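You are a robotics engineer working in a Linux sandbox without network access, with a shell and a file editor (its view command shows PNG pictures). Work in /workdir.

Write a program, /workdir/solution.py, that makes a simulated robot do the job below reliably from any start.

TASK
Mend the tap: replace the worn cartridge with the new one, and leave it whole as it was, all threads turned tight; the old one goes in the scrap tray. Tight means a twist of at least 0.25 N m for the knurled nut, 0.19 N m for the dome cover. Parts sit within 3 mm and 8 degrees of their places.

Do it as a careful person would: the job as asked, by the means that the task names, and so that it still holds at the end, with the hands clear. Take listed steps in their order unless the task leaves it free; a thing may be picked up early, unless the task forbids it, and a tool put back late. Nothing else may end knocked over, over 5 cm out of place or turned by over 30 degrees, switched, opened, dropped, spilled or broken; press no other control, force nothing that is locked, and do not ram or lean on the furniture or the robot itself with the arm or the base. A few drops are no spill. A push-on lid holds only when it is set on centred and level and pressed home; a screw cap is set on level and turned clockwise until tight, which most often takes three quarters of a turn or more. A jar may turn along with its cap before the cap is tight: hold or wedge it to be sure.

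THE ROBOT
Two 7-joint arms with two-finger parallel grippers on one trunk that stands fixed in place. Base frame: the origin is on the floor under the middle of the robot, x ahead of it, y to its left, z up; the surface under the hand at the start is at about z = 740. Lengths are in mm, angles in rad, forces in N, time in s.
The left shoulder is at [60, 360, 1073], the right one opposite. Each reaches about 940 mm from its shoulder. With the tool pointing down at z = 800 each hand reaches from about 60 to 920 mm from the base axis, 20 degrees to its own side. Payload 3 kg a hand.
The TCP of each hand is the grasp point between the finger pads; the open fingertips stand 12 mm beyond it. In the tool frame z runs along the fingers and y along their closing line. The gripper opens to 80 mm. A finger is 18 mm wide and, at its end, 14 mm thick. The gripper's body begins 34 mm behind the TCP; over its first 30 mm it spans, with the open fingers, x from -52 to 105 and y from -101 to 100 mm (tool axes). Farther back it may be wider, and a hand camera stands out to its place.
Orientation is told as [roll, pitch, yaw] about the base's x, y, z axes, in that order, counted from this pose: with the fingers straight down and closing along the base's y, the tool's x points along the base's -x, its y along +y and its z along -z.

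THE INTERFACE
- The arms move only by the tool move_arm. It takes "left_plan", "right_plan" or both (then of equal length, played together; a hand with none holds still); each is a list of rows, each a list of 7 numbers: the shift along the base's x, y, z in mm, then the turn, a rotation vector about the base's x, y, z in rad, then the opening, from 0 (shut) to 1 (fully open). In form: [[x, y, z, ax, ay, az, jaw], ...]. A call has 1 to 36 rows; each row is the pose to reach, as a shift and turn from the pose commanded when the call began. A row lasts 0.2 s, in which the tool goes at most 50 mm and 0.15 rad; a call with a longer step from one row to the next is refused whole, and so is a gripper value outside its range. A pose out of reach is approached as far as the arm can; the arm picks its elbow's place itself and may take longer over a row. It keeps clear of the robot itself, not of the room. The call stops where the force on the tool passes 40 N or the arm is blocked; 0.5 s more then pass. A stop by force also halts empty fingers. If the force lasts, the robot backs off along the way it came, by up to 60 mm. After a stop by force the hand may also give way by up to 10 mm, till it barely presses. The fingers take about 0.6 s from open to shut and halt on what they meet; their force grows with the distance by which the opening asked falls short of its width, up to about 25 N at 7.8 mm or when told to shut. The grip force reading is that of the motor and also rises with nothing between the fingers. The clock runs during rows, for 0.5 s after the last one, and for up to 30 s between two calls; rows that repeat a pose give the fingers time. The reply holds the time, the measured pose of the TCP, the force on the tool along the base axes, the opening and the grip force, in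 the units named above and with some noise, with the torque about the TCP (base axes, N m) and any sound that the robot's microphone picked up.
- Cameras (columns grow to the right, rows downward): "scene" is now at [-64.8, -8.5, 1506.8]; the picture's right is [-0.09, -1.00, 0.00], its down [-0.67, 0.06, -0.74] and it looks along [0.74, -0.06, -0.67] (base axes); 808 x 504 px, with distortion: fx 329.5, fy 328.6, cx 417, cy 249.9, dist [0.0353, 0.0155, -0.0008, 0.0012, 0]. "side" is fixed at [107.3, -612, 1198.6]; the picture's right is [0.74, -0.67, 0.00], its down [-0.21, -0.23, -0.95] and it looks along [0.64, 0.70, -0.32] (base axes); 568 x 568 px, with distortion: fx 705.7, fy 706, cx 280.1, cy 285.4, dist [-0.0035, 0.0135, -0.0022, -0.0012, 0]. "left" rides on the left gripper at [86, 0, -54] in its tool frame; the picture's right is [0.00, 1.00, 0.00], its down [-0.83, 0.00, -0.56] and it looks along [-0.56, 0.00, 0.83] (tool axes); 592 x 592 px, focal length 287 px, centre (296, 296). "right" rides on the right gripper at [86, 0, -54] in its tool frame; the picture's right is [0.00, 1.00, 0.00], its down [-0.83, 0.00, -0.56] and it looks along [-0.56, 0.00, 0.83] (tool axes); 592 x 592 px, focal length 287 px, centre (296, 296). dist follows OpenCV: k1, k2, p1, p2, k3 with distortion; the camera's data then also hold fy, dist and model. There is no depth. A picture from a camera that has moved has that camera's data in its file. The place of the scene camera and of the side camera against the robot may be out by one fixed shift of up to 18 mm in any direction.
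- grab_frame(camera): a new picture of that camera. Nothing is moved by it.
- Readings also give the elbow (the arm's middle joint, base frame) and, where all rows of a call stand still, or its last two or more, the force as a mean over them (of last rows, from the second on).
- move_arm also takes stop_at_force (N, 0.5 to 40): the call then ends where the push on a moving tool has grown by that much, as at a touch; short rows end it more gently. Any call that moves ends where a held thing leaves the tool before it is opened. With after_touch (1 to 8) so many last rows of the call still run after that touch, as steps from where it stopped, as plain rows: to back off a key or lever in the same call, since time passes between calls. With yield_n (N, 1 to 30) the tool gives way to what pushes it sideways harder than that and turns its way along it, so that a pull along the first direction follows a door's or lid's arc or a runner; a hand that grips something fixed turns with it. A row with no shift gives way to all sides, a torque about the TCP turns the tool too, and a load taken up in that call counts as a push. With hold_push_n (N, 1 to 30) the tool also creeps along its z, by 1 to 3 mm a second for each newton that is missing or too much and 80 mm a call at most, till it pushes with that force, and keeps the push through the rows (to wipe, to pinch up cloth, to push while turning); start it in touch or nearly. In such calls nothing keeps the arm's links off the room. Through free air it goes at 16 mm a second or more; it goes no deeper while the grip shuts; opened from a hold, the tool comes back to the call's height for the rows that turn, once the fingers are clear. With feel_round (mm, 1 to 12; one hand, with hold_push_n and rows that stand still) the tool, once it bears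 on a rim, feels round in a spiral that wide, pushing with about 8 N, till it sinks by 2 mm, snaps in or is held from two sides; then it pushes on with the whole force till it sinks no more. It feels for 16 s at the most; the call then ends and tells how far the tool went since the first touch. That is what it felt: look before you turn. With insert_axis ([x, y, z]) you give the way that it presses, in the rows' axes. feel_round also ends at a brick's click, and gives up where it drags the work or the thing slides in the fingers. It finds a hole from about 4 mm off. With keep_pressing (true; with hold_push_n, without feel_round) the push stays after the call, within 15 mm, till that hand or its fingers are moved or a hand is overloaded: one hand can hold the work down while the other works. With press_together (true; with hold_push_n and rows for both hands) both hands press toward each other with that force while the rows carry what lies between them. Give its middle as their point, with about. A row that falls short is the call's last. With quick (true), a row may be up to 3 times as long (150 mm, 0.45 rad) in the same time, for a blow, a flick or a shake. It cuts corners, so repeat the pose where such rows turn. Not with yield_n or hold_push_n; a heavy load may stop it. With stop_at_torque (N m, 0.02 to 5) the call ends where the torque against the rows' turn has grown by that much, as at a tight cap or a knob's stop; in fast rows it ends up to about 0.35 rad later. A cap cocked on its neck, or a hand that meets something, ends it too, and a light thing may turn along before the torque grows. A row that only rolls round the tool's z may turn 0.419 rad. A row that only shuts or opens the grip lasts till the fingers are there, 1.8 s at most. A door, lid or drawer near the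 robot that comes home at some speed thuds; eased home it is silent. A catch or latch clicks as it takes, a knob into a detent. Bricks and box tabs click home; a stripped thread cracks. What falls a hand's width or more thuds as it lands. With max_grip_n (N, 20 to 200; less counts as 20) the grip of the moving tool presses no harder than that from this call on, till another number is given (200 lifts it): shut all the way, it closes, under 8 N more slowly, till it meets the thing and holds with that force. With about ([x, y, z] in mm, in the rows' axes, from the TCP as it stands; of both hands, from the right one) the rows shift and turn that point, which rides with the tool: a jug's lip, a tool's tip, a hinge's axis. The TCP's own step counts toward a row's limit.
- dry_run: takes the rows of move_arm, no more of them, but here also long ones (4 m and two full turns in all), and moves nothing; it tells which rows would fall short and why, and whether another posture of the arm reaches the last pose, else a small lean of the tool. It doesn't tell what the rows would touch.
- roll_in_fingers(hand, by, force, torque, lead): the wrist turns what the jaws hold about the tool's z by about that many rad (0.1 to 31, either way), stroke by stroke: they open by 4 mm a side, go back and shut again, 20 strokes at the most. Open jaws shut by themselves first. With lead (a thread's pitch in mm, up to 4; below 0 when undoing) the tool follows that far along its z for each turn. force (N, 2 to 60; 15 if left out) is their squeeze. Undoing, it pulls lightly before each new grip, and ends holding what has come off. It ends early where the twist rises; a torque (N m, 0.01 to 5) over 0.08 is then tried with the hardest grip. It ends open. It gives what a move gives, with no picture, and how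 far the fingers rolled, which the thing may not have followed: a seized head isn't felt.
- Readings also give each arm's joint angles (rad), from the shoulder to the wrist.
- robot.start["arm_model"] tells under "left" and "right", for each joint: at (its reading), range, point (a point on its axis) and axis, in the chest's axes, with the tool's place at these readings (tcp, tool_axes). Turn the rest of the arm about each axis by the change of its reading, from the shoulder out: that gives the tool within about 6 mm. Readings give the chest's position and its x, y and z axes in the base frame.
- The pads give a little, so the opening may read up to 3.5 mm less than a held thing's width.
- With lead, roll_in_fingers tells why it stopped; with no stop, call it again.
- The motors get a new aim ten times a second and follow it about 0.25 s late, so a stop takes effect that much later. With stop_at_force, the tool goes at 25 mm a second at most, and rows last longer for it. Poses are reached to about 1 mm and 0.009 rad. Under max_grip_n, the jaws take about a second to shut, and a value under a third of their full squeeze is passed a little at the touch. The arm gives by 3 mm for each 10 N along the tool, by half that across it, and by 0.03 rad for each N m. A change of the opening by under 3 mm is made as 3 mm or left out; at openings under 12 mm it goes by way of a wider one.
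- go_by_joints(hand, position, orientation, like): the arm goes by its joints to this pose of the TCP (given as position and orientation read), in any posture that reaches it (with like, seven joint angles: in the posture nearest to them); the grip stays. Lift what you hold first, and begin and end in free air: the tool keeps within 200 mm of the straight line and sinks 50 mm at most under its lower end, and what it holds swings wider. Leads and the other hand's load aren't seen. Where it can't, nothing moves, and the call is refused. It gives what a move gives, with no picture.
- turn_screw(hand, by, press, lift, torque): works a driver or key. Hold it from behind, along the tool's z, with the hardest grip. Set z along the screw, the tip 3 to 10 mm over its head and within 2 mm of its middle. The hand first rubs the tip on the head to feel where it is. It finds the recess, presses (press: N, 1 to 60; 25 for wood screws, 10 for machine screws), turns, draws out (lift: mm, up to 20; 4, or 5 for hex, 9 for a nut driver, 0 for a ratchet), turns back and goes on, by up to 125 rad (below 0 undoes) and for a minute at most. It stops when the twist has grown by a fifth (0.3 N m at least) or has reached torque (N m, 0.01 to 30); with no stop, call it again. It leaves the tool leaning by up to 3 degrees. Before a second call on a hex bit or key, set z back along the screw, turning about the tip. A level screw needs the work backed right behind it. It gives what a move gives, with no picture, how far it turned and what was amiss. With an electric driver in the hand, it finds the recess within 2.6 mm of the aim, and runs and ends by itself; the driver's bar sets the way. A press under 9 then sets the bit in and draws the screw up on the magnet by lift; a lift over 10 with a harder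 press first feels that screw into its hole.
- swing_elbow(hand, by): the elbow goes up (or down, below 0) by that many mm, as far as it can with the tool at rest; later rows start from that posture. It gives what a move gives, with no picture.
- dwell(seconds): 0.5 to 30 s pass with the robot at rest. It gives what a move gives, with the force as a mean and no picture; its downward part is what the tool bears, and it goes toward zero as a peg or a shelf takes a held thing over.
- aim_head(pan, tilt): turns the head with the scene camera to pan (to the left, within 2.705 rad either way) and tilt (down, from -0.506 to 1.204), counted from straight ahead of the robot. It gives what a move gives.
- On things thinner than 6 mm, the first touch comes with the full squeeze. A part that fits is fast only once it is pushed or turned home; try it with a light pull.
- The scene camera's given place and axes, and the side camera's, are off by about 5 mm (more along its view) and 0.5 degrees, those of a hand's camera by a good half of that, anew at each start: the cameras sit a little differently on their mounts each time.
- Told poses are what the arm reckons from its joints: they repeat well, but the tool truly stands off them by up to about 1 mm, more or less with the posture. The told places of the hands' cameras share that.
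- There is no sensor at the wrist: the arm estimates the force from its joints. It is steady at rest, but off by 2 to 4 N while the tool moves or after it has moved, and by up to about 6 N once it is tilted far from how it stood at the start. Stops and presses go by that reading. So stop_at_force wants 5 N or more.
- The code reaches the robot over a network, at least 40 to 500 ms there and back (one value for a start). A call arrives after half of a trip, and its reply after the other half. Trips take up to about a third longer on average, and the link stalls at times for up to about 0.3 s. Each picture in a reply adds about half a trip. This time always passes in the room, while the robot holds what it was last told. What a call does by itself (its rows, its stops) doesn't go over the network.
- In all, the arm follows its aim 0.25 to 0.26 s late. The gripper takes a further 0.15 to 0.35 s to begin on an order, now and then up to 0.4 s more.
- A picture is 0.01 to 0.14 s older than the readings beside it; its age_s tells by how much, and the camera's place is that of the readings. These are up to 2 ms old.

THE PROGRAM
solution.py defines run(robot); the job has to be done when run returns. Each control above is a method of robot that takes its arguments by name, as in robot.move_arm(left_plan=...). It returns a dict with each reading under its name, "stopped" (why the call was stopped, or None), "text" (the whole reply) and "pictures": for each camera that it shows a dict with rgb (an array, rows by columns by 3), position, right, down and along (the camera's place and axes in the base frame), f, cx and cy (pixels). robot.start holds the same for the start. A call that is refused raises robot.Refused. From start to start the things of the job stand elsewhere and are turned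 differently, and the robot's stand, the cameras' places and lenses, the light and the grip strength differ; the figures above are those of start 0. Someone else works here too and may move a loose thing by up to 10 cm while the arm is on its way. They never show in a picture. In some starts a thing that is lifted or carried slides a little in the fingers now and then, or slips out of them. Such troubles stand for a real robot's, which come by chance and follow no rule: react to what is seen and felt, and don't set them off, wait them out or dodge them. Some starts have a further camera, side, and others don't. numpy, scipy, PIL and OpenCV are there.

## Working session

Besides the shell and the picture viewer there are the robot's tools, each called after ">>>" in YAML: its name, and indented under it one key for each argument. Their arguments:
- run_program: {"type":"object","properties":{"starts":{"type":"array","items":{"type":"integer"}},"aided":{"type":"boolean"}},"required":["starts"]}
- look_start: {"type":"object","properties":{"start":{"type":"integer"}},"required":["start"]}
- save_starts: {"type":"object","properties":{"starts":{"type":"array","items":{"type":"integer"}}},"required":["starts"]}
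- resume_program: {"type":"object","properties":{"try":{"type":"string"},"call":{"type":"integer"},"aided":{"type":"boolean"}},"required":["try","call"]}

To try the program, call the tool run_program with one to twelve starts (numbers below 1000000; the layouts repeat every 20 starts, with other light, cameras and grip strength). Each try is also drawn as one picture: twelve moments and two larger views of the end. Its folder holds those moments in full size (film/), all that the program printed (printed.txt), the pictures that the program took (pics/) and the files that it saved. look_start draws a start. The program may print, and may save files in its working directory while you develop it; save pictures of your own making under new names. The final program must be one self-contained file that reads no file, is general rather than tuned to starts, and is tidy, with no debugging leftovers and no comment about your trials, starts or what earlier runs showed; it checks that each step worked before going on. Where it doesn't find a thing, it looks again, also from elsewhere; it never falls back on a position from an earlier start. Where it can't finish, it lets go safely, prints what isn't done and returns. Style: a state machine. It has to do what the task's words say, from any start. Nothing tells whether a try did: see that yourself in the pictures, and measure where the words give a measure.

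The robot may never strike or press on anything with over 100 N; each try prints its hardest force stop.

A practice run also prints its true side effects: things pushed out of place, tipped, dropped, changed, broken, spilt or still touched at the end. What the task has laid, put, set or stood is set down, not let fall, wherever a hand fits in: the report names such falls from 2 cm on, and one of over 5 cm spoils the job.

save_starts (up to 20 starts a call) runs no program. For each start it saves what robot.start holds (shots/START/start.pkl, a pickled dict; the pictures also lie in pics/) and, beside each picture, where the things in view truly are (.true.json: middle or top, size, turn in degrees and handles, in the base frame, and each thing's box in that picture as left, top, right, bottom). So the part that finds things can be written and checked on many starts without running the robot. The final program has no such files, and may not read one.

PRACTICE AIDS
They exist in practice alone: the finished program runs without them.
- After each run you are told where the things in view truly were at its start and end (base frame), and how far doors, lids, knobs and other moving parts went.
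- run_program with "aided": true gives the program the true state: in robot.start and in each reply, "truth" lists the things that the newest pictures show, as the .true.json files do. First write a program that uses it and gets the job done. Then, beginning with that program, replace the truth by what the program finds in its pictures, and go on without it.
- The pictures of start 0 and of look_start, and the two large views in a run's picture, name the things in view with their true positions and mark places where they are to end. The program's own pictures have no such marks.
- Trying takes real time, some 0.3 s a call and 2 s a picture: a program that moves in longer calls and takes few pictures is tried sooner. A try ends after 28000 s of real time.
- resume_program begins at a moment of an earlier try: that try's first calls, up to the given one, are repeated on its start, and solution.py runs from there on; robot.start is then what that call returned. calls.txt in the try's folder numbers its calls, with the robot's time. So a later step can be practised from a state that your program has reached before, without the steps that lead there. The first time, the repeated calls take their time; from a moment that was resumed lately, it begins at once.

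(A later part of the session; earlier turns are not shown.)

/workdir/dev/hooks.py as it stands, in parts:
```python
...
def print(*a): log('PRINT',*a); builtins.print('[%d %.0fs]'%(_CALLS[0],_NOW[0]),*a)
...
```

```bash
cd /workdir && sed -n 1420,1905p solution.py
```

```text
        return State.CHOOSE

    def choose(self):
        """Decide which part is next."""
        if self.astray:
            return State.CHECK_PLACE
        if WORN in self.stack:
            self.part = self.stack[-1]
            return State.TAKE_OFF
        if self.stack and self.stack[-1] not in self.fastened:
            self.part = self.stack[-1]
            return State.FASTEN
        if not self.scrapped or len(self.stack) < len(MENDED):
            self.part = MENDED[len(self.stack)] if self.scrapped else WORN
            return State.PICK_UP
        return State.WITHDRAW

    def stretch_to_goal(self, arm):
        return arm.stretch(self.tray_point(arm) if self.part is WORN else self.tap.position)

    def reaches_goal(self, arm):
        return self.stretch_to_goal(arm) < EASY_REACH

    def choose_arm(self, start):
        """Take the arm for the part at this point.  True if it also reaches where the part is to go."""
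        able = [arm for arm in self.arms if self.reaches_goal(arm) and arm.stretch(start) < EASY_REACH]
        self.use(min(able, default=self.nearest_arm(start),
                     key=lambda arm: max(arm.stretch(start), self.stretch_to_goal(arm)) - 30 * arm.calibrated))
        self.reach_for(start)
        return bool(able)

    def tray_point(self, arm):
        """A place on the tray's floor: its middle, or a little nearer where that is far from this arm."""
        middle = self.tray.position
        nearer = np.clip(arm.stretch(middle) - EASY_REACH + 30, 0, 20)
        return self.ground(middle + nearer * unit(at_height(arm.shoulder - middle, 0)))

    def choose_spot(self, one_arm):
        """Where the part is to be put down: the tray, a place aside, or one for the other arm to go on from."""
        if not one_arm:
            return self.free_spot(self.arms)
        return None if self.part is WORN else self.free_spot([self.arm])

    # ---- holding

    @property
    def foot(self):
        """The middle of the held part's foot."""
        return self.arm.pose.outward(self.held.position)

    @property
    def holds_foot(self):
        """Whether the held part is the wrong way round in the hand."""
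        return self.held.tilt > np.pi / 2 + 0.3

    def grip(self, **options):
        """Shut the fingers on the part."""
        self.arm.set_fingers(0, **options)
        widest = max(self.part.diameters) if self.astray else self.part.width
        if not self.part.width - 4 < self.arm.opening < widest + 3:
            self.let_go()
            raise Trouble(f'the fingers did not close on the {self.part.name}')

    def let_go(self):
        self.arm.set_fingers(max(self.part.width, self.arm.opening) + 12)
        self.held = None

    def check_grip(self):
        if self.arm.opening < min(self.part.diameters) - 5:
            raise Slip(f'the {self.part.name} is no longer in the fingers')

    def look_at_held(self):
        """Measure how the part sits in the fingers; True if it sits well enough to be fitted."""
        self.check_grip()
        pose = find_held(self.arm.look(), self.part, self.arm.pose, self.held)
        if pose is None:
            return False
        self.held = pose
        x, _, z = pose.along(self.part.grip).position
        return pose.tilt < 0.06 and abs(x) < 5 and -5 < z < 2.5

    def lower_round(self, point):
        """Bring the open fingers down round the part, with the TCP to this point."""
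        if self.feel_down(point, 4, 10):
            raise Trouble(f'something is in the way of the fingers at the {self.part.name}')

    def lower_round_seated(self, yaw, higher=0.0):
        """Bring the open fingers down round the part on the tap."""
        part = self.part
        point = self.seat_pose(part).along(part.grip + higher).position
        top = self.board + max(seated.seat + seated.height for seated in self.stack)
        self.hover(Stance(point, yaw), top + FINGERTIP + 6 - point[2], part.width + 16)
        self.lower_round(point)

    def lift(self, pose):
        """Lift the gripped part from this pose till it is clear.  If it sticks, it is left there."""
        arm, part, start = self.arm, self.part, self.arm.aim.position
        self.held, self.astray = pose.seen_from(arm.pose), True
        rise = 12.0
        if apart(pose.position, self.tap.position) < 45:
            top = self.board + max([COLLAR_HEIGHT] + [below.seat + below.height for below in self.stack])
            rise = max(rise, top + 6 - pose.outward(part.shape.cloud)[:, 2].min())
        if all(arm.move(start + rise * UP, step=5, stop_at_force=11) for _ in range(3)):
            self.feel_down(start, 2, 8)
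            self.let_go()
            self.loose[part] = pose
            raise Trouble(f'the {part.name} sticks')
        self.loose.pop(part, None)

    # ---- states: taking the tap apart

    def take_off(self):
        part = self.part
        self.spot = self.choose_spot(self.choose_arm(self.tap.position))
        arm = self.arm
        if part is LEVER:
            yaw = arm.wrist_yaw(self.tap.yaw + 0.7 * arm.outer_side, self.tap.position)
        else:
            yaw = arm.easy_yaw(self.tap.position) - (STROKE / 2 if part.turns else arm.wrist_middle)
        self.look_at_tap(yaw)
        self.lower_round_seated(yaw, 0.0 if part in self.tight else PITCH * part.turns + self.proud)
        self.fastened.discard(part)
        if part is LEVER:
            arm.go(lean=-0.35)
            with self.block_held_down():
                self.pull_off()
        elif part.turns:
            self.unscrew()
        else:
            self.grip(max_grip_n=200)
        self.stack.pop()
        self.proud = 0.0
        self.lift(Pose(arm.pose.position - part.grip * UP, self.tap.axes))
        self.look_at_held()
        return State.PUT_DOWN

    @contextmanager
    def block_held_down(self):
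        """Meanwhile the other hand presses on a corner of the block, if it reaches there."""
        helper, = (arm for arm in self.arms if arm is not self.arm)
        side = -helper.outer_side
        corner = self.tap.outward([70, 85 * side, BLOCK_HEIGHT + FINGERTIP])
        outward = 150 * side * self.tap.axes[:, 1]
        yaw = helper.wrist_yaw(self.tap.yaw - side * np.pi / 2, corner)
        way = [corner + outward + 130 * UP, corner + outward + 45 * UP, corner + 45 * UP, corner + 4 * UP]
        if not helper.can_reach(Stance(corner, yaw), way[2][2]):
            yield
            return
        come = []
        try:
            for point in way:
                come.append(point)
                helper.go(point, yaw, opening=0)
            helper.move(corner - 8 * UP, step=1.2)
            yield
        finally:
            for point in come[-2::-1]:
                helper.move(point)
            helper.move(self.rest_place(helper), 0.0, opening=FULL_OPENING)

    def pull_off(self):
        """Pull the lever straight up, harder step by step, till it lets go of the stem."""
        arm = self.arm
        self.grip(max_grip_n=200)
        height, force = arm.pose.position[2], arm.push
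        for _ in range(8):
            arm.shift(2.5, step=1.5)
            if arm.heard('pop') or (arm.pose.position[2] > height + 5 and arm.push > force - 5):
                return
            if arm.pose.position[2] > height + 5:
                break
        arm.move(at_height(arm.aim.position, height), step=1.5)
        self.let_go()
        raise Trouble('the lever does not come off')

    def unscrew(self):
        """Turn the part left stroke by stroke, pulling lightly, till it comes off its thread."""
        arm, part = self.arm, self.part
        lowest = self.seat_pose(part).along(part.grip).position
        first_yaw, climb = arm.yaw, PITCH * STROKE / (2 * np.pi)
        for _ in range(3 * part.turns + 6):
            self.grip(max_grip_n=200)
            start, height = arm.aim.position, arm.pose.position[2]
            if part in self.tight:
                self.tight.discard(part)
                arm.shift(climb, yaw=first_yaw + STROKE, turn=0.2)
            else:
                arm.shift(3.0)
                stopped = arm.shift(climb, yaw=first_yaw + STROKE, turn=0.4, stop_at_torque=0.5)
                if stopped or arm.pose.position[2] > height + 2.0:
                    if not arm.shift(6, step=2, stop_at_force=8) and arm.pose.position[2] > height + 6:
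                        return
            risen = start[2] - lowest[2] + climb * (arm.yaw - first_yaw) / STROKE
            arm.move(lowest + min(risen, PITCH * part.turns) * UP)
            self.let_go()
            arm.move(yaw=first_yaw, turn=0.4)
        raise Trouble(f'the {part.name} does not come off its thread')

    # ---- states: moving loose parts

    def touch_point(self, ground, axes):
        """Where the TCP is when a hand with these axes has the held part standing on this point."""
        part = Pose(np.zeros(3), axes).times(self.held)
        lowest = part.outward(self.part.whole.cloud)[:, 2].min()
        return ground - at_height(part.along(self.part.waist).position, lowest)

    def landings(self, ground):
        """(cost, stance) of the ways to set the held part down here: the squarer on one end, the better."""
        axis = self.held.axes[:, 2] * (-1 if self.holds_foot else 1)
        pitch = np.arctan2(axis[0], axis[2])
        most = np.clip(-pitch, -MOST_LEAN, MOST_LEAN)
        taken, load = cKDTree(self.obstacles(self.part)[:, :2]), self.held.outward(self.part.whole.cloud)
        for lean in np.linspace(0, most, 1 + round(abs(most) / 0.05)):
            for yaw in span(np.pi, 0.2):
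                axes = hand_axes(yaw, lean)
                point = self.touch_point(ground, axes)
                room = taken.query(Pose(point, axes).outward(load)[:, :2])[0].min()
                if room > 10 and (lean == 0 or point[2] - ground[2] > hand_depth(axes, 0) + 0.5):
                    yield 300 * abs(lean + pitch) - min(room, 50), Stance(point, yaw, lean)

    def put_down(self):
        arm, part = self.arm, self.part
        if self.spot is None:
            self.locate_tray()
        ground = self.tray_point(arm) if self.spot is None else self.spot
        stance = self.best_stance(self.landings(ground), part.width + 12, ground[2])
        if stance is None:
            raise Trouble(f'there is no room to put the {part.name} down')
        self.hover(stance, 45)
        self.look_at_held()
        touch = self.touch_point(ground, arm.aim.axes)
        arm.go(at_height(touch, arm.aim.position[2]))
        if not self.feel_down(touch + 6 * UP, 3, 8):
            self.feel_down(touch - 8 * UP, 1.2, 6)
        self.check_grip()
        if arm.pose.position[2] > touch[2] + 8:
            raise Trouble(f'something is in the way under the {part.name}')
        self.loose[part], self.retakes = arm.pose.times(self.held), 0
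        self.let_go()
        self.rise()
        return State.CHECK_PLACE

    def check_place(self):
        """See where a part has come to rest that was put down or has slipped."""
        part = self.part
        if part is WORN and apart(self.loose[part].position, self.tray.position) < 150:
            self.locate_tray()
        pose = self.locate(part)
        middle = pose.along(part.waist).position
        if self.is_seated(part, pose):
            del self.loose[part]
            self.stack.append(part)
            self.proud = pose.position[2] - self.seat_pose(part).position[2] - PITCH * part.turns
        elif part is WORN and self.in_tray(middle) and middle[2] < self.board + 55:
            if self.retakes:
                self.retakes -= 1
                return State.PICK_UP
            self.scrapped = True
        elif not self.stands_on_board(pose):
            return State.PICK_UP
        self.astray = False
        return State.CHOOSE

    def grips(self, pose, opening, floor):
        """(cost, stance) of the ways to take a part across its waist: the more along its axis, the better."""
        part = self.part
        level = np.arctan2(pose.axes[2, 1], pose.axes[2, 0])
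        for spin, angle, _ in lattice(level + span(np.pi, np.pi / 16)[1:], span(np.pi, np.pi / 22)[1:]):
            axes, from_foot = pose.axes @ turned(spin) @ pitched(angle), abs(angle) > np.pi / 2
            if axes[2, 2] < np.cos(MOST_LEAN + 0.02):
                continue
            point = pose.along(2 * part.waist - part.grip if from_foot else part.grip).position
            point += 3 * abs(np.sin(angle)) * axes[:, 2]
            point[2] = max(point[2], floor + hand_depth(axes, opening) + 1.4)
            if (np.linalg.norm(point - pose.along(part.waist).position) < 12.5
                    and self.clear_of_handle(Pose(point, axes).seen_from(pose))):
                off_axis = np.pi - abs(angle) + 0.4 if from_foot else abs(angle)
                yield 100 * off_axis + 60 * abs(axes[2, 1]), Stance.of(Pose(point, axes))

    def clear_of_handle(self, hand):
        """Whether the fingers can shut at this pose in the part's frame without meeting a handle."""
        return self.part is not LEVER or clearance(HANDLE, hand, LEVER.width) > 2

    def fitting_grips(self, pose):
        """The upright grips on a standing part from which the wrist can turn it the right way for the tap."""
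        point, easy = pose.along(self.part.grip).position, self.arm.easy_yaw(self.tap.position)
        for turn in span(0.6, 0.3) if self.part is LEVER else span(np.pi, 0.2):
            if not self.part.key:
                yield 0, Stance(point, turn)
            elif abs(wrapped(self.tap.yaw + turn - easy)) < self.arm.wrist_play - 0.1:
                # With the camera over the tap, the part should hang beside it or in front of it.
                yield 20 * max(0, -np.cos(turn)), Stance(point, pose.yaw + turn)

    def floor_and_top(self, pose):
        """The heights between which the part lies at this pose."""
        heights = pose.outward(self.part.whole.cloud)[:, 2]
        return max(heights.min(), self.ground(pose.along(self.part.waist).position)[2]), heights.max()

    def pick_up(self):
        """Take a loose part: to fit it if it can go straight to the tap, else to put it somewhere better."""
        part = self.part
        pose = self.loose[part] if self.astray else self.locate(part)
        finder, opening, stance = self.arm, part.width + 20, None
        one_arm = self.choose_arm(pose.position)
        if self.arm is not finder:
            pose = self.locate(part)
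        floor, top = self.floor_and_top(pose)
        if one_arm and part is not WORN and not self.astray and self.stands_on_board(pose):
            stance = self.best_stance(self.fitting_grips(pose), opening, self.board)
        to_fit = stance is not None
        self.spot = pose.position if to_fit else self.choose_spot(one_arm)
        stance = stance or self.best_stance(self.grips(pose, opening, floor), opening, floor)
        if stance is None:
            return State.DRAG
        self.hover(stance, top + FINGERTIP + 9 - stance.point[2], opening)
        seen = recheck(self.arm.look(), part.shape_at(pose), pose)
        if seen is None:
            raise Trouble(f'the {part.name} is no longer where it was')
        moved = at_height(seen.position - pose.position, 0)
        self.arm.go(self.arm.aim.position + moved)
        self.lower_round(stance.point + moved)
        self.grip(max_grip_n=200)
        self.lift(seen)
        if self.look_at_held() and to_fit:
            return State.SEAT
        return State.HAND_OVER if self.holds_foot else State.PUT_DOWN

    def way_to_room(self, middle, floor):
        """The level shift by which a part gets farthest from what stands round it, on a way that is free."""
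        obstacles = self.obstacles(self.part)
        taken = cKDTree(obstacles[obstacles[:, 2] > floor + 2, :2])

        def merit(shift):
            room = taken.query((middle + np.linspace(0, 1, 6)[:, None] * shift)[:, :2])[0]
            return room.sum() - 50 * max(0, room[0] - room.min())

        return max((DRAG_LENGTH * heading(yaw) for yaw in span(np.pi, 0.2)), key=merit)

    def drag_holds(self, pose):
        """(cost, stance) of the ways to draw a part along: the lever by its handle, others by their top."""
        crown = at_height(pose.along(self.part.middle).position, pose.outward(self.part.shape.cloud)[:, 2].max())
        for lean in span(MOST_LEAN, 0.17):
            if self.part is LEVER:
                for x, turn, _ in lattice((55, 85), (0, np.pi)):
                    yield 20 * abs(lean), Stance(pose.outward([x, 0, 15 + 0.155 * x]), pose.yaw + turn, lean)
            else:
                for yaw in span(np.pi, 0.2):
                    tip = hand_axes(yaw, lean) @ [-9 * np.sign(lean), 0, -FINGERTIP]
                    yield 20 * abs(lean), Stance(crown - 4 * UP - tip, yaw, lean)

    def drag(self):
        """Where the fingers cannot get round a part, draw it into the open."""
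        arm, part = self.arm, self.part
        pose, self.astray = self.loose[part], True
        (floor, top), opening = self.floor_and_top(pose), 36 if part is LEVER else 0
        holds = list(self.drag_holds(pose))
        for _, stance in holds:
            stance.point[2] = max(stance.point[2], floor + hand_depth(stance.axes, opening) + 1.4)
        stance = self.best_stance([hold for hold in holds if hold[1].point[2] < top + 10], opening, floor)
        if stance is None:
            raise Trouble(f'there is no room for the hand at the {part.name}')
        self.hover(stance, top + FINGERTIP + 9 - stance.point[2], opening)
        if part is LEVER:
            self.lower_round(stance.point)
            arm.set_fingers(0)
        elif self.feel_down(stance.point - 8 * UP, 1.2, 6):
            arm.shift(-3.0)
        shift = self.way_to_room(pose.along(part.middle).position, floor)
        arm.move(arm.aim.position + shift, step=4, stop_at_force=22)
        arm.set_fingers(opening)
        self.loose[part] = Pose(pose.position + shift, pose.axes)
        self.rise()
        return State.CHECK_PLACE

    def meeting(self, giver, taker):
        """Stances of two hands that face each other, the taker's with its usual grip on the held part."""
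        part, offer = self.part, self.held.inverse()
        fingers = offer.outward(hand_cloud(part.width + 12))
        takes = [Pose(part.grip * UP, turned(spin)) for spin in span(np.pi, np.pi / 12)[1:]]
        middle = min(self.tap.outward(MEETING_PLACES), key=lambda point: abs(point[1]))
        level = Rotation.from_rotvec([-taker.outer_side * np.pi / 2, 0, 0]).as_matrix()
        obstacles, ranked = self.obstacles(part), []
        for take in filter(self.clear_of_handle, takes):
            room = clearance(fingers, take, part.width + 16)
            for roll in span(np.pi, np.pi / 6)[1:] if room > 4 else ():
                poses = [Pose(middle, level @ turned(roll)).times(hand) for hand in (offer, take)]
                if all(clearance(obstacles, pose, FULL_OPENING) > 15 for pose in poses):
                    stances = [Stance.of(pose) for pose in poses]
                    for arm, stance in zip((giver, taker), stances):
                        stance.yaw = arm.wrist_yaw(stance.yaw, middle)
                    ranked.append((sum((stance.yaw + 0.4 * arm.outer_side) ** 2
                                       for arm, stance in zip((giver, taker), stances)) - room / 3, stances))
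        for _, (offered, taken) in sorted(ranked, key=lambda entry: entry[0])[:30]:
            if giver.can_reach(offered, middle[2]) and taker.can_reach(taken, middle[2]):
                return offered, taken
        return None

    def hand_over(self):
        """Turn a part the right way up: the other hand takes it from its top."""
        giver, part = self.arm, self.part
        taker, = (arm for arm in self.arms if arm is not giver)
        self.rise()
        stances = self.meeting(giver, taker)
        if stances is None:
            return State.PUT_DOWN
        offered, taken = stances
        self.travel(offered.point, offered.yaw)
        giver.go(lean=offered.lean, cant=offered.cant)
        self.check_grip()
        taker.go(taken.point + 170 * taken.axes[:, 2], taken.yaw, opening=part.width + 16)
        try:
            taker.go(lean=taken.lean, cant=taken.cant)
            taker.go(taken.point + 45 * taken.axes[:, 2], step=20)
            if all(taker.move(taken.point, step=4, stop_at_force=10) for _ in range(2)):
                raise Trouble(f'the other hand does not get round the {part.name}')
            taker.set_fingers(0, max_grip_n=200)
            if abs(taker.opening - part.width) > 4:
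                taker.set_fingers(part.width + 16)
                raise Trouble(f'the other hand has not got the {part.name}')
            held = giver.pose.times(self.held).seen_from(taker.pose)
            self.let_go()
            self.arm, self.held = taker, held
        finally:
            self.back_off(giver if self.arm is taker else taker)
            self.arm.go(lean=0.0, cant=0.0)
        self.look_at_held()
        self.spot = self.choose_spot(self.reaches_goal(taker))
        return State.PUT_DOWN

    def back_off(self, arm):
        """Draw an empty hand back along its fingers, and take it to its resting place."""
        arm.move(arm.aim.along(60).position, step=8)
        arm.move(arm.aim.along(110).position)
        arm.move(lean=0.0, cant=0.0)
        arm.move(self.rest_place(arm), 0.0)
        arm.untwist()

    # ---- states: putting the tap together

    def fitting_yaw(self):
        arm = self.arm
        if self.part.key:
            return arm.wrist_yaw(self.tap.yaw - self.held.yaw, self.tap.position)
        return arm.easy_yaw(self.tap.position) + STROKE / 2

    def seat(self):
        """Lower the held part into its place on the tap."""
        arm, part = self.arm, self.part
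        entry = self.board + (NEW.seat + NEW.height if self.stack else COLLAR_HEIGHT)
        home = self.board + part.seat + PITCH * part.turns + (1 if part is LEVER else 0)
        for _ in range(3):
            self.look_at_tap(self.fitting_yaw() if part.key else self.tap.yaw + arm.outer_side * np.pi / 2)
            self.travel(self.tap.position, self.fitting_yaw())
            arm.go(at_height(self.tap.position, entry + 8 - self.held.position[2]), step=15)
            if not self.look_at_held():
                raise Trouble(f'the {part.name} has slid in the fingers')
            self.centre_over_tap(entry + 2.5)
            if self.sink(home):
                self.stack.append(part)
                self.astray = False
                return State.FASTEN
            arm.move(at_height(arm.aim.position, entry + 8 - self.held.position[2]), step=5)
        raise Trouble(f'the {part.name} does not go into its place')

    def centre_over_tap(self, height):
        arm = self.arm
        yaw = self.fitting_yaw()
        arm.move(at_height(self.tap.position, height) - hand_axes(yaw) @ self.held.position, yaw, step=3)
        for _ in range(3):
            miss = at_height(self.tap.position - self.foot, 0)
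            if np.linalg.norm(miss) < 0.4:
                break
            arm.move(arm.aim.position + 0.5 * miss)

    def sink(self, home):
        """Lower the part till its foot is at this height, feeling for the way where it catches."""
        arm = self.arm
        for attempt in range(4):
            arm.shift(home - 2.5 - self.foot[2], step=1.5, stop_at_force=8)
            self.check_grip()
            if self.foot[2] < home + 1.8:
                return True
            if attempt < 3 and self.is_blocked():
                arm.feel_in(3)
        return False
```

```bash
cd /workdir; ls runs/045_start88/pics | tail -20; cat dev/hooks.py
```

```text
477_left.json
477_left.png
481_left.json
481_left.png
484_left.json
484_left.png
560_left.json
560_left.png
563_left.json
563_left.png
567_left.json
567_left.png
572_left.json
572_left.png
577_left.json
577_left.png
580_left.json
580_left.png
604_left.json
604_left.png


# ===================== dev hooks (not part of the final program) =====================
import pickle, time, traceback, builtins
_LOG=open('log.txt','w'); _J=[None]; _CALLS=[0]; _T={}; _NOW=[0]; _NP=[0]
def log(*a): builtins.print('%4d %6.1f'%(_CALLS[0],_NOW[0]),*a,file=_LOG,flush=True)
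def print(*a): log('PRINT',*a); builtins.print('[%d %.0fs]'%(_CALLS[0],_NOW[0]),*a)
np.set_printoptions(precision=1,suppress=True,linewidth=200)
_TN={'lever':'mixer lever','tap':'old mixer tap','tray':'scrap tray'}
def _tp(name):
    t=_T.get(_TN.get(name,name))
    if not t: return None
    c=np.array(t['centre'],float); a=np.radians(t['yaw']-90)
    c=c-heading(a)*{'lever':39.3,'new cartridge':1.5,'worn cartridge':1.5,'tap':64}.get(name,0); c[2]=t['foot_top_z'][0]; return c,a,t['tilt'],t['_t']
def _err(name,p):
    t=_tp(name)
    if p is None: return 'None (truth %s)'%(t and (t[0],t[2]),)
    s='%s yaw %.1f tilt %.1f'%(p.position,np.degrees(p.yaw),np.degrees(p.tilt))
    return s if t is None else s+' ERR %s %.1f truetilt %s%s'%(p.position-t[0],np.degrees(wrapped(p.yaw-t[1])),t[2],' stale' if t[3]<_NOW[0]-.01 else '')
class _Spy:
    def __init__(s,r): s.r=r; s.start=r.start; s.Refused=r.Refused
    def __getattr__(s,n):
        f=getattr(s.r,n)
        def g(**k):
            _CALLS[0]+=1; r=f(**k); _NOW[0]=r.get('time_s',_NOW[0])
            if n=='grab_frame':
                for t in r.get('truth') or []:
                    o=_T.get(t['name']); j=_J[0]
                    if o and 'centre' in t and np.linalg.norm(np.subtract(o['centre'],t['centre']))>6 and not (j.part and t['name'].endswith(j.part.name)) and 'shorts' not in t['name']: log('TRUTH MOVED',t['name'],o['centre'],o.get('yaw'),'->',t['centre'],t.get('yaw'),t.get('tilt'))
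                    _T[t['name']]=dict(t,_t=_NOW[0])
                j=_J[0]; cam=k['camera']; a=[a for a in j.arms if a.side==cam]
                pickle.dump({'truth':r.get('truth'),'cam':cam,'mount':a[0].mount if a else None,'tint':a[0].board_tint if a else None,'hand':(a[0].pose.position,a[0].pose.axes) if a else None,'part':j.part and j.part.name,'stack':[p.name for p in j.stack],'held':j.held and (j.held.position,j.held.axes),'tap':j.tap and (j.tap.position,j.tap.axes)},open('m%03d.pkl'%_CALLS[0],'wb'))
                log('   picture',cam)
            elif n=='dry_run':
                if 'every row is in reach' not in r['text']: log('   dry',r['text'][:230].replace('\n',' '))
            else:
                h=k.get('hand') or ('left' if 'left_plan' in k else 'right'); rows=k.get(h+'_plan')
                extra=[l[:110] for l in r['text'].split('\n') if not l.startswith(('left_','right_','time_s','chest','head pan','stops so','left joints','right joints'))]
                log('  ',n[:4],h[0],len(rows or []),np.array(rows[-1][:3]) if rows else '','%.2f'%rows[-1][5] if rows else '',{a:b for a,b in k.items() if 'plan' not in a} or '','->',r[h+'_position'],r[h+'_orientation'],'F',r[h+'_force'],'Mz',r[h+'_moment'][2],'op',r[h+'_opening'],r[h+'_grasp_force'],extra or '',*(['J',np.array(r[h+'_joint angles'])] if JOINTS else []))
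            return r
        return g
def _wrap(cls,name,after=None,before=None):
    f=getattr(cls,name)
    def g(s,*a,**k):
        if before: before(s,*a)
        r=f(s,*a,**k)
        if after: after(s,r,*a)
        return r
    setattr(cls,name,g)
def _snap(s,n):
    log('STATE',n,s.part and s.part.name,s.arm.side)
    d={k:v for k,v in vars(s).items() if k not in('robot','arms','arm','bad_stances')}
    def enc(v):
        if isinstance(v,Part): return ('P',v.name)
        if isinstance(v,Stance): return ('V',None)
        if isinstance(v,Pose): return ('O',v.position,v.axes)
        if isinstance(v,(list,set)): return ('L' if isinstance(v,list) else 'S',[enc(x) for x in v])
        if isinstance(v,dict): return ('D',[(enc(a),enc(b)) for a,b in v.items()])
        return ('V',v)
    pickle.dump({'state':n,'job':enc(d),'arm':s.arms.index(s.arm),'arms':[enc({k:v for k,v in vars(a).items() if k not in('robot','reply')}) for a in s.arms],'replies':[{k:v for k,v in a.reply.items() if k!='pictures'} for a in s.arms]},open('s%03d.pkl'%_CALLS[0],'wb'))
for _s in State:
    if _s is not State.END: _wrap(Job,_s.name.lower(),before=lambda s,n=_s.name:_snap(s,n))
_wrap(Job,'look_at_tap',lambda s,r,*a:log('TAP',_err('tap',s.tap),np.round(match(r,tap_shape(s.stack),s.tap),2).tolist()))
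_wrap(Job,'fit_camera',lambda s,r,*a:log('CAL',s.arm.side,s.arm.mount[:3],s.arm.mount[3:]*1000,'board %.1f'%s.board,_err('tap',s.tap),[round(match(v,tap_shape(s.stack),s.tap)[0],2) for v in a[0]]))
_wrap(Job,'locate',lambda s,r,p:log('LOCATE',p.name,_err(p.name,r)))
_wrap(Job,'locate_tray',lambda s,r:log('TRAY',_err('tray',s.tray)))
_wrap(Job,'free_spot',lambda s,r,*a:log('SPOT',r))
_wrap(Job,'look_at_held',lambda s,r:log('HELD',s.part.name,r,s.held.outward(s.part.grip*UP),'tilt %.1f'%np.degrees(s.held.tilt),'|',_err(s.part.name,s.arm.pose.times(s.held))))
_wrap(Job,'best_stance',lambda s,r,*a:log('STANCE',r and (r.point,round(r.yaw,2),round(r.lean,2),round(r.cant,2))))
_fa=find_askew
def find_askew(views,part,*a):
    p=_fa(views,replace(part,likeness=-9),*a)
    if p is None: log('ASKEW colour',part.name); return None
    q,c=np.mean([match(v,part.all_round+part.key if part.key else part.all_round,p) for v in views],axis=0)
    log('ASKEW %.2f %.2f'%(q,c),part.name,'tilt %.0f'%np.degrees(p.tilt),'mid',p.along(part.height/2).position,'| truth',*[v for k,v in _T.get(_TN.get(part.name,part.name),{}).items() if k in('centre','tilt')]); return p if q+.4*c>part.likeness else None
_fr=find_resting; _fs=find_seated
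def find_resting(view,part,*a):
    r=_fr(view,part,*a); log('LEADS',[(round(w),*m[:2].round().astype(int).tolist()) for w,m in r[:4]],'| truth',_T.get(_TN.get(part.name,part.name),{}).get('centre')); return r
def find_seated(views,part,*a):
    r=_fs(views,part,*a); log('SEATED',part.name,_err(part.name,r)); return r
_wrap(Arm,'untwist',lambda s,r:log('UNTWIST',s.side,s.reading('joint angles')),lambda s:log('TWISTED',s.side,s.reading('joint angles')))
_wrap(Job,'released_twist',lambda s,r:log('TWIST %.2f'%r))
_wrap(Job,'sink',lambda s,r,h:log('SINK',r,'foot',s.foot-at_height(s.tap.position,h)))
def run(robot):
    t0=time.process_time(); spy=_Spy(robot); first=State.FIND_TAP
    if RESUME:
        spy.start=dict(robot.start,**{k:v for k,v in RESUME['replies'][RESUME['arm']].items() if k not in robot.start}); spy.start.setdefault('arm_model',RESUME['model'])
    job=_J[0]=Job(spy)
    if RESUME:
        def dec(v):
            t=v[0]
            if t=='P': return {p.name:p for p in (LEVER,DOME,NUT,WORN,NEW)}[v[1]]
            if t=='O': return Pose(v[1],v[2])
            if t in 'LS': return (list if t=='L' else set)(dec(x) for x in v[1])
            if t=='D': return {dec(a):dec(b) for a,b in v[1]}
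            return v[1]
        job.measured=True; vars(job).update(dec(RESUME['job'])); job.arm=job.arms[RESUME['arm']]; first=State[RESUME['state']]; _CALLS[0]=RESUME['call']
        for a,d,r in zip(job.arms,RESUME['arms'],RESUME['replies']): vars(a).update(dec(d)); a.reply=r; vars(a).pop('spin',0)
    try:
        if EXPERIMENT: first=EXPERIMENT(job,first)
        if first: job.run(first)
    except Exception: print(traceback.format_exc()[-900:])
    log('END cpu %.0f'%(time.process_time()-t0))
RESUME=None; EXPERIMENT=None; JOINTS=False
```

```bash
cd /workdir && cat > dev/x11.py <<'EOF'
def run(robot):
    s=robot.start
    side=min(('left','right'),key=lambda h:s[h+'_position'][2])
    print('START', side, s[side+'_position'], s[side+'_orientation'], s[side+'_force'], s[side+'_opening'])
    print([l for l in s['text'].split('\n') if 'heard' in l or 'stop' in l])
    def tr():
        r=robot.grab_frame(camera=side)
        return [(t['name'][:6],t['centre'],t['yaw'],t['tilt'],t['foot_top_z']) for t in r.get('truth') or [] if t['name'] in ('mixer lever','old mixer tap','dome cover','new cartridge')]
    def mv(dz=0,jaw=0,n=1,az=0,rest=1,**k):
        r=robot.move_arm(**{side+'_plan':[[0,0,dz*(i+1)/n,0,0,az*(i+1)/n,jaw] for i in range(n)]+[[0,0,dz,0,0,az,jaw]]*rest},**k)
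        print(dz,r[side+'_position'],r[side+'_force'],r[side+'_opening'],r['stopped'],[l for l in r['text'].split('\n') if 'heard' in l])
        return r
    print(tr())
    for i in range(8): r=mv(1.5,n=2)
    print(tr())
    for k in range(2):
        print('press again')
        for i in range(14):
            r=mv(-1.5,n=2)
            if r[side+'_force'][2]>30 or r['stopped']: break
        print(tr())
        for j in range(10): r=mv(1.5,n=2)
        print(tr())
EOF
cp dev/x11.py solution.py
```

```text
(no output)
```

>>> resume_program:
  try: "045_start88"
  call: 548
  aided: true

```text
start 88: the program ran to its end; ended at 865 s after 57 calls; force stops 0; side effects: none; picture: runs/048_start88/film.png
truly, at the start (base frame, mm): new cartridge middle [572.0, -47.0, 788.0], turned 48.0 degrees; dome cover middle [590.0, 145.0, 869.0], turned -90.0 degrees; mixer lever middle [551.0, 145.0, 902.0], turned -90.0 degrees; scrap top [570.0, -185.0, 756.0], turned -90.0 degrees; tap leaflet middle [844.0, 243.0, 873.0], turned -90.0 degrees; old mixer tap middle [526.0, 145.0, 810.0], turned -90.0 degrees; scrap tray middle [570.0, -185.0, 766.0], turned -90.0 degrees; tap kit board middle [520.0, 145.0, 746.0], turned -90.0 degrees; grey work shorts middle [799.0, -129.0, 773.0], its own corners (two of the hem, then the upper outer ends) [[753.0, -119.0, 741.0], [762.0, -248.0, 741.0], [866.0, -248.0, 746.0], [892.0, -99.0, 742.0]], the middle of its top edge [819.0, -205.0, 741.0], 18% lying open; folded work shorts middle [552.0, -486.0, 764.0], turned -89.0 degrees
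truly, at the end (base frame, mm): dome cover middle [593.0, 145.0, 869.0], turned 148.0 degrees; mixer lever middle [554.0, 146.0, 902.0], turned -90.0 degrees; worn cartridge middle [573.0, -182.0, 792.0], turned -134.0 degrees; scrap top [571.0, -185.0, 756.0], turned -90.0 degrees; old mixer tap middle [529.0, 145.0, 810.0], turned -89.0 degrees; tap kit board middle [521.0, 145.0, 746.0], turned -90.0 degrees; tap leaflet middle [844.0, 243.0, 873.0], turned -90.0 degrees; folded work shorts middle [552.0, -486.0, 764.0], turned -89.0 degrees; scrap tray middle [571.0, -185.0, 766.0], turned -90.0 degrees; folded work shorts middle [534.0, -501.0, 748.0], turned -91.0 degrees; grey work shorts middle [799.0, -129.0, 773.0], its own corners (two of the hem, then the upper outer ends) [[753.0, -119.0, 741.0], [762.0, -248.0, 741.0], [866.0, -248.0, 746.0], [892.0, -99.0, 742.0]], the middle of its top edge [819.0, -205.0, 741.0], 18% lying open
]
-1.5 [593.9, 145.2, 923.6] [-5.0, 5.0, 32.6] 0.0 None []
[('dome c', [593.0, 146.0, 869.0], 148.0, 0, [856.0, 881.0]), ('mixer ', [554.0, 146.0, 902.0], -90.0, 0, [885.0, 919.0]), ('old mi', [529.0, 145.0, 810.0], -89.0, 0, [752.0, 868.0])]
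1.5 [593.9, 145.2, 923.6] [-4.1, 4.6, 30.5] 0.0 None []
1.5 [594.0, 145.2, 923.6] [-2.7, 3.8, 26.3] 0.0 None []
1.5 [594.0, 145.2, 923.6] [-2.2, 3.5, 24.1] 0.0 None []
1.5 [594.0, 145.1, 923.6] [-0.5, 2.7, 19.8] 0.0 None []
1.5 [594.0, 145.2, 923.6] [0.1, 2.2, 17.6] 0.0 None []
1.5 [594.0, 145.2, 923.6] [1.7, 1.5, 13.3] 0.0 None []
1.5 [594.0, 145.2, 923.6] [2.4, 1.6, 11.4] 0.0 None []
1.5 [594.0, 145.2, 923.6] [4.0, 0.4, 6.9] 0.0 None []
1.5 [594.0, 145.2, 923.7] [4.3, 0.2, 4.7] 0.0 None []
1.5 [593.4, 145.4, 923.5] [2.7, 0.1, 1.3] 0.0 None ['heard: pop']
[('dome c', [593.0, 146.0, 869.0], 148.0, 0, [856.0, 881.0]), ('mixer ', [553.0, 146.0, 901.0], -90.0, 2, [882.0, 919.0]), ('old mi', [529.0, 145.0, 810.0], -89.0, 0, [752.0, 868.0])]
press again
-1.5 [593.7, 145.2, 923.3] [2.2, 0.4, 3.2] 0.0 None ['heard: snap']
-1.5 [593.7, 145.2, 923.3] [0.6, 1.2, 7.5] 0.0 None []
-1.5 [593.7, 145.2, 923.3] [-0.1, 1.3, 9.7] 0.0 None []
-1.5 [593.7, 145.2, 923.3] [-1.4, 2.1, 13.9] 0.0 None []
-1.5 [593.7, 145.2, 923.3] [-2.3, 2.6, 16.2] 0.0 None []
-1.5 [593.7, 145.4, 923.4] [-3.8, 3.3, 20.4] 0.0 None []
-1.5 [593.7, 145.3, 923.4] [-4.5, 3.7, 22.5] 0.0 None []
-1.5 [593.7, 145.3, 923.4] [-3.2, 3.9, 26.0] 0.0 None []
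-1.5 [593.7, 145.3, 923.4] [-6.6, 4.7, 28.9] 0.0 None []
-1.5 [593.7, 145.3, 923.4] [-5.3, 4.7, 32.4] 0.0 None []
[('dome c', [593.0, 145.0, 869.0], 148.0, 0, [856.0, 881.0]), ('mixer ', [554.0, 146.0, 902.0], -90.0, 0, [885.0, 919.0]), ('old mi', [529.0, 145.0, 810.0], -89.0, 0, [752.0, 868.0])]
1.5 [593.8, 145.3, 923.4] [-4.4, 4.7, 30.5] 0.0 None []
1.5 [593.8, 145.3, 923.4] [-3.1, 3.9, 26.2] 0.0 None []
1.5 [593.8, 145.3, 923.4] [-2.3, 3.4, 23.9] 0.0 None []
1.5 [593.9, 145.2, 923.5] [-0.8, 2.7, 19.8] 0.0 None []
1.5 [593.9, 145.3, 923.5] [-0.1, 2.3, 17.6] 0.0 None []
1.5 [593.9, 145.2, 923.5] [1.5, 1.6, 13.3] 0.0 None []
1.5 [593.9, 145.2, 923.5] [2.1, 1.2, 11.1] 0.0 None []
1.5 [593.9, 145.3, 923.5] [3.6, 0.4, 6.8] 0.0 None []
1.5 [593.9, 145.3, 923.5] [4.3, 0.3, 4.6] 0.0 None []
1.5 [593.5, 145.4, 923.5] [2.3, 0.2, 0.7] 0.0 None []
[('dome c', [593.0, 145.0, 869.0], 148.0, 0, [856.0, 881.0]), ('mixer ', [554.0, 146.0, 902.0], -90.0, 0, [885.0, 919.0]), ('old mi', [529.0, 145.0, 810.0], -89.0, 0, [752.0, 868.0])]
```

```bash
cd /workdir && cp dev/solution_044.py solution.py; head -32 runs/048_start88/printed.txt | cut -c1-330
```

```text
START left [593.3, 145.2, 924.5] [-0.002, 0.003, -2.536] [-3.5, 3.8, 18.8] 0.0
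['heard: snap']
[('dome c', [593.0, 146.0, 869.0], 148.0, 0, [856.0, 881.0]), ('mixer ', [553.0, 146.0, 903.0], -90.0, 0, [886.0, 920.0]), ('old mi', [529.0, 145.0, 810.0], -89.0, 0, [752.0, 868.0])]
1.5 [593.3, 145.1, 924.4] [-2.4, 2.8, 15.3] 0.0 None []
1.5 [593.3, 145.1, 924.5] [-0.9, 2.3, 11.1] 0.0 None []
1.5 [593.3, 145.2, 924.5] [-0.2, 2.1, 9.1] 0.0 None []
1.5 [593.3, 145.2, 924.5] [1.2, 1.4, 4.8] 0.0 None []
1.5 [593.3, 145.2, 924.5] [2.0, 1.0, 2.9] 0.0 None []
1.5 [593.3, 145.4, 925.2] [2.4, 0.3, -0.1] 0.0 None []
1.5 [593.6, 145.5, 926.4] [2.4, 0.3, -0.2] 0.0 None []
1.5 [593.3, 145.2, 927.8] [2.6, 0.3, 0.0] 0.0 None []
[('dome c', [593.0, 146.0, 869.0], 148.0, 0, [856.0, 881.0]), ('mixer ', [553.0, 146.0, 903.0], -90.0, 0, [886.0, 920.0]), ('old mi', [529.0, 145.0, 810.0], -89.0, 0, [752.0, 868.0])]
press again
-1.5 [593.4, 145.5, 926.6] [2.7, 0.3, 0.2] 0.0 None []
-1.5 [593.4, 145.3, 924.5] [2.5, 0.3, 0.3] 0.0 None []
-1.5 [593.5, 145.3, 924.3] [3.0, 0.4, 1.9] 0.0 None []
-1.5 [593.6, 145.3, 924.3] [1.8, 0.9, 5.0] 0.0 None []
-1.5 [593.5, 145.2, 924.1] [0.4, 1.3, 9.2] 0.0 None []
-1.5 [593.5, 145.2, 924.1] [-0.5, 1.9, 11.7] 0.0 None []
-1.5 [593.6, 145.2, 924.1] [-2.2, 2.7, 16.2] 0.0 None []
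-1.5 [593.6, 145.2, 924.1] [-2.6, 2.8, 18.1] 0.0 None []
-1.5 [593.8, 145.3, 923.8] [-3.0, 3.2, 20.0] 0.0 None []
-1.5 [593.8, 145.3, 923.8] [-4.9, 3.9, 24.7] 0.0 None []
-1.5 [593.8, 145.2, 923.8] [-5.6, 4.3, 26.9] 0.0 None []
-1.5 [593.9, 145.2, 923.6] [-3.9, 4.6, 30.0] 0.0 None []
-1.5 [593.9, 145.2, 923.6] [-5.0, 5.0, 32.6] 0.0 None []
[('dome c', [593.0, 146.0, 869.0], 148.0, 0, [856.0, 881.0]), ('mixer ', [554.0, 146.0, 902.0], -90.0, 0, [885.0, 919.0]), ('old mi', [529.0, 145.0, 810.0], -89.0, 0, [752.0, 868.0])]
1.5 [593.9, 145.2, 923.6] [-4.1, 4.6, 30.5] 0.0 None []
1.5 [594.0, 145.2, 923.6] [-2.7, 3.8, 26.3] 0.0 None []
1.5 [594.0, 145.2, 923.6] [-2.2, 3.5, 24.1] 0.0 None []
1.5 [594.0, 145.1, 923.6] [-0.5, 2.7, 19.8] 0.0 None []
1.5 [594.0, 145.2, 923.6] [0.1, 2.2, 17.6] 0.0 None []
```

View /workdir/runs/048_start88/film.png

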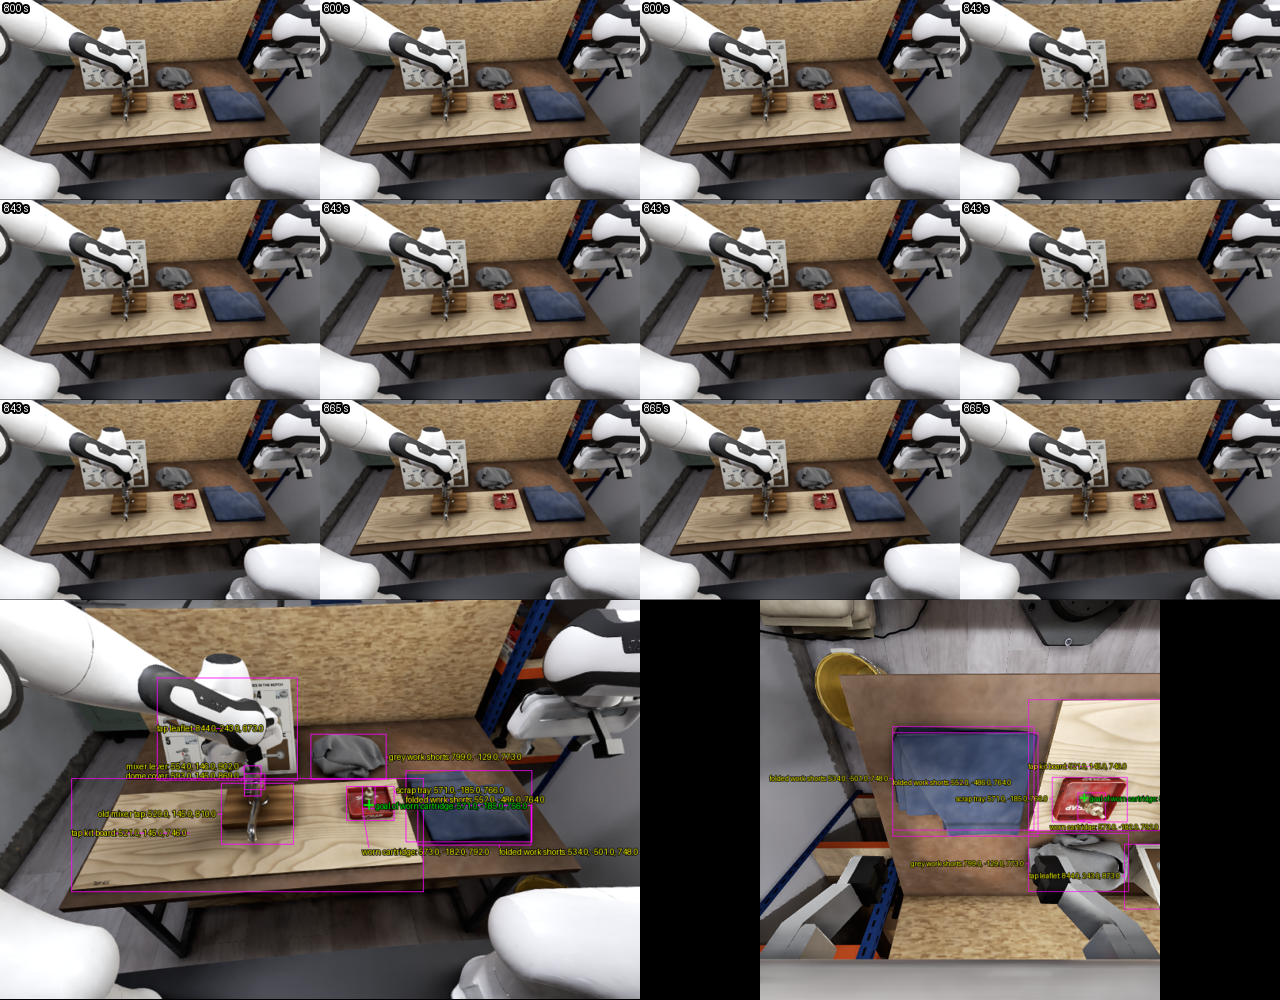

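```bash
cd /workdir && for f in runs/*/log.txt; do s=$(grep -o "heard: [a-z, ]*" $f | grep -E "snap|pop|click" | sed 's/heard: //' | tr '\n' ' '); echo "$(dirname $f | cut -d/ -f2): $s"; done | grep snap | head -120
```

```text
015_start7: pop snap 
017_start2: pop snap 
017_start3: pop snap 
017_start4: pop snap 
017_start8: pop snap 
019_start0: pop snap 
019_start1: pop snap 
019_start10: pop snap 
019_start11: pop snap 
019_start13: pop snap 
019_start15: pop snap 
019_start19: pop snap 
019_start6: pop snap 
019_start7: pop snap 
019_start9: pop snap 
025_start0: pop snap 
025_start1: pop snap 
025_start12: pop snap 
025_start13: pop snap 
025_start16: pop snap 
025_start3: pop snap 
027_start10: pop snap 
027_start12: pop snap 
027_start14: pop snap 
027_start16: pop snap 
027_start18: pop snap 
027_start4: pop snap 
027_start7: pop snap 
027_start9: pop snap 
028_start0: pop snap 
028_start11: pop snap 
028_start15: pop snap 
028_start17: pop snap 
028_start18: pop snap 
028_start19: pop snap 
028_start5: pop snap 
028_start6: pop snap 
041_start10: pop snap 
041_start12: pop snap 
041_start13: pop snap 
041_start14: pop snap 
041_start16: pop snap 
041_start2: pop snap 
041_start3: pop snap 
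041_start4: pop snap 
041_start7: pop snap 
041_start8: pop snap 
041_start9: pop snap 
```

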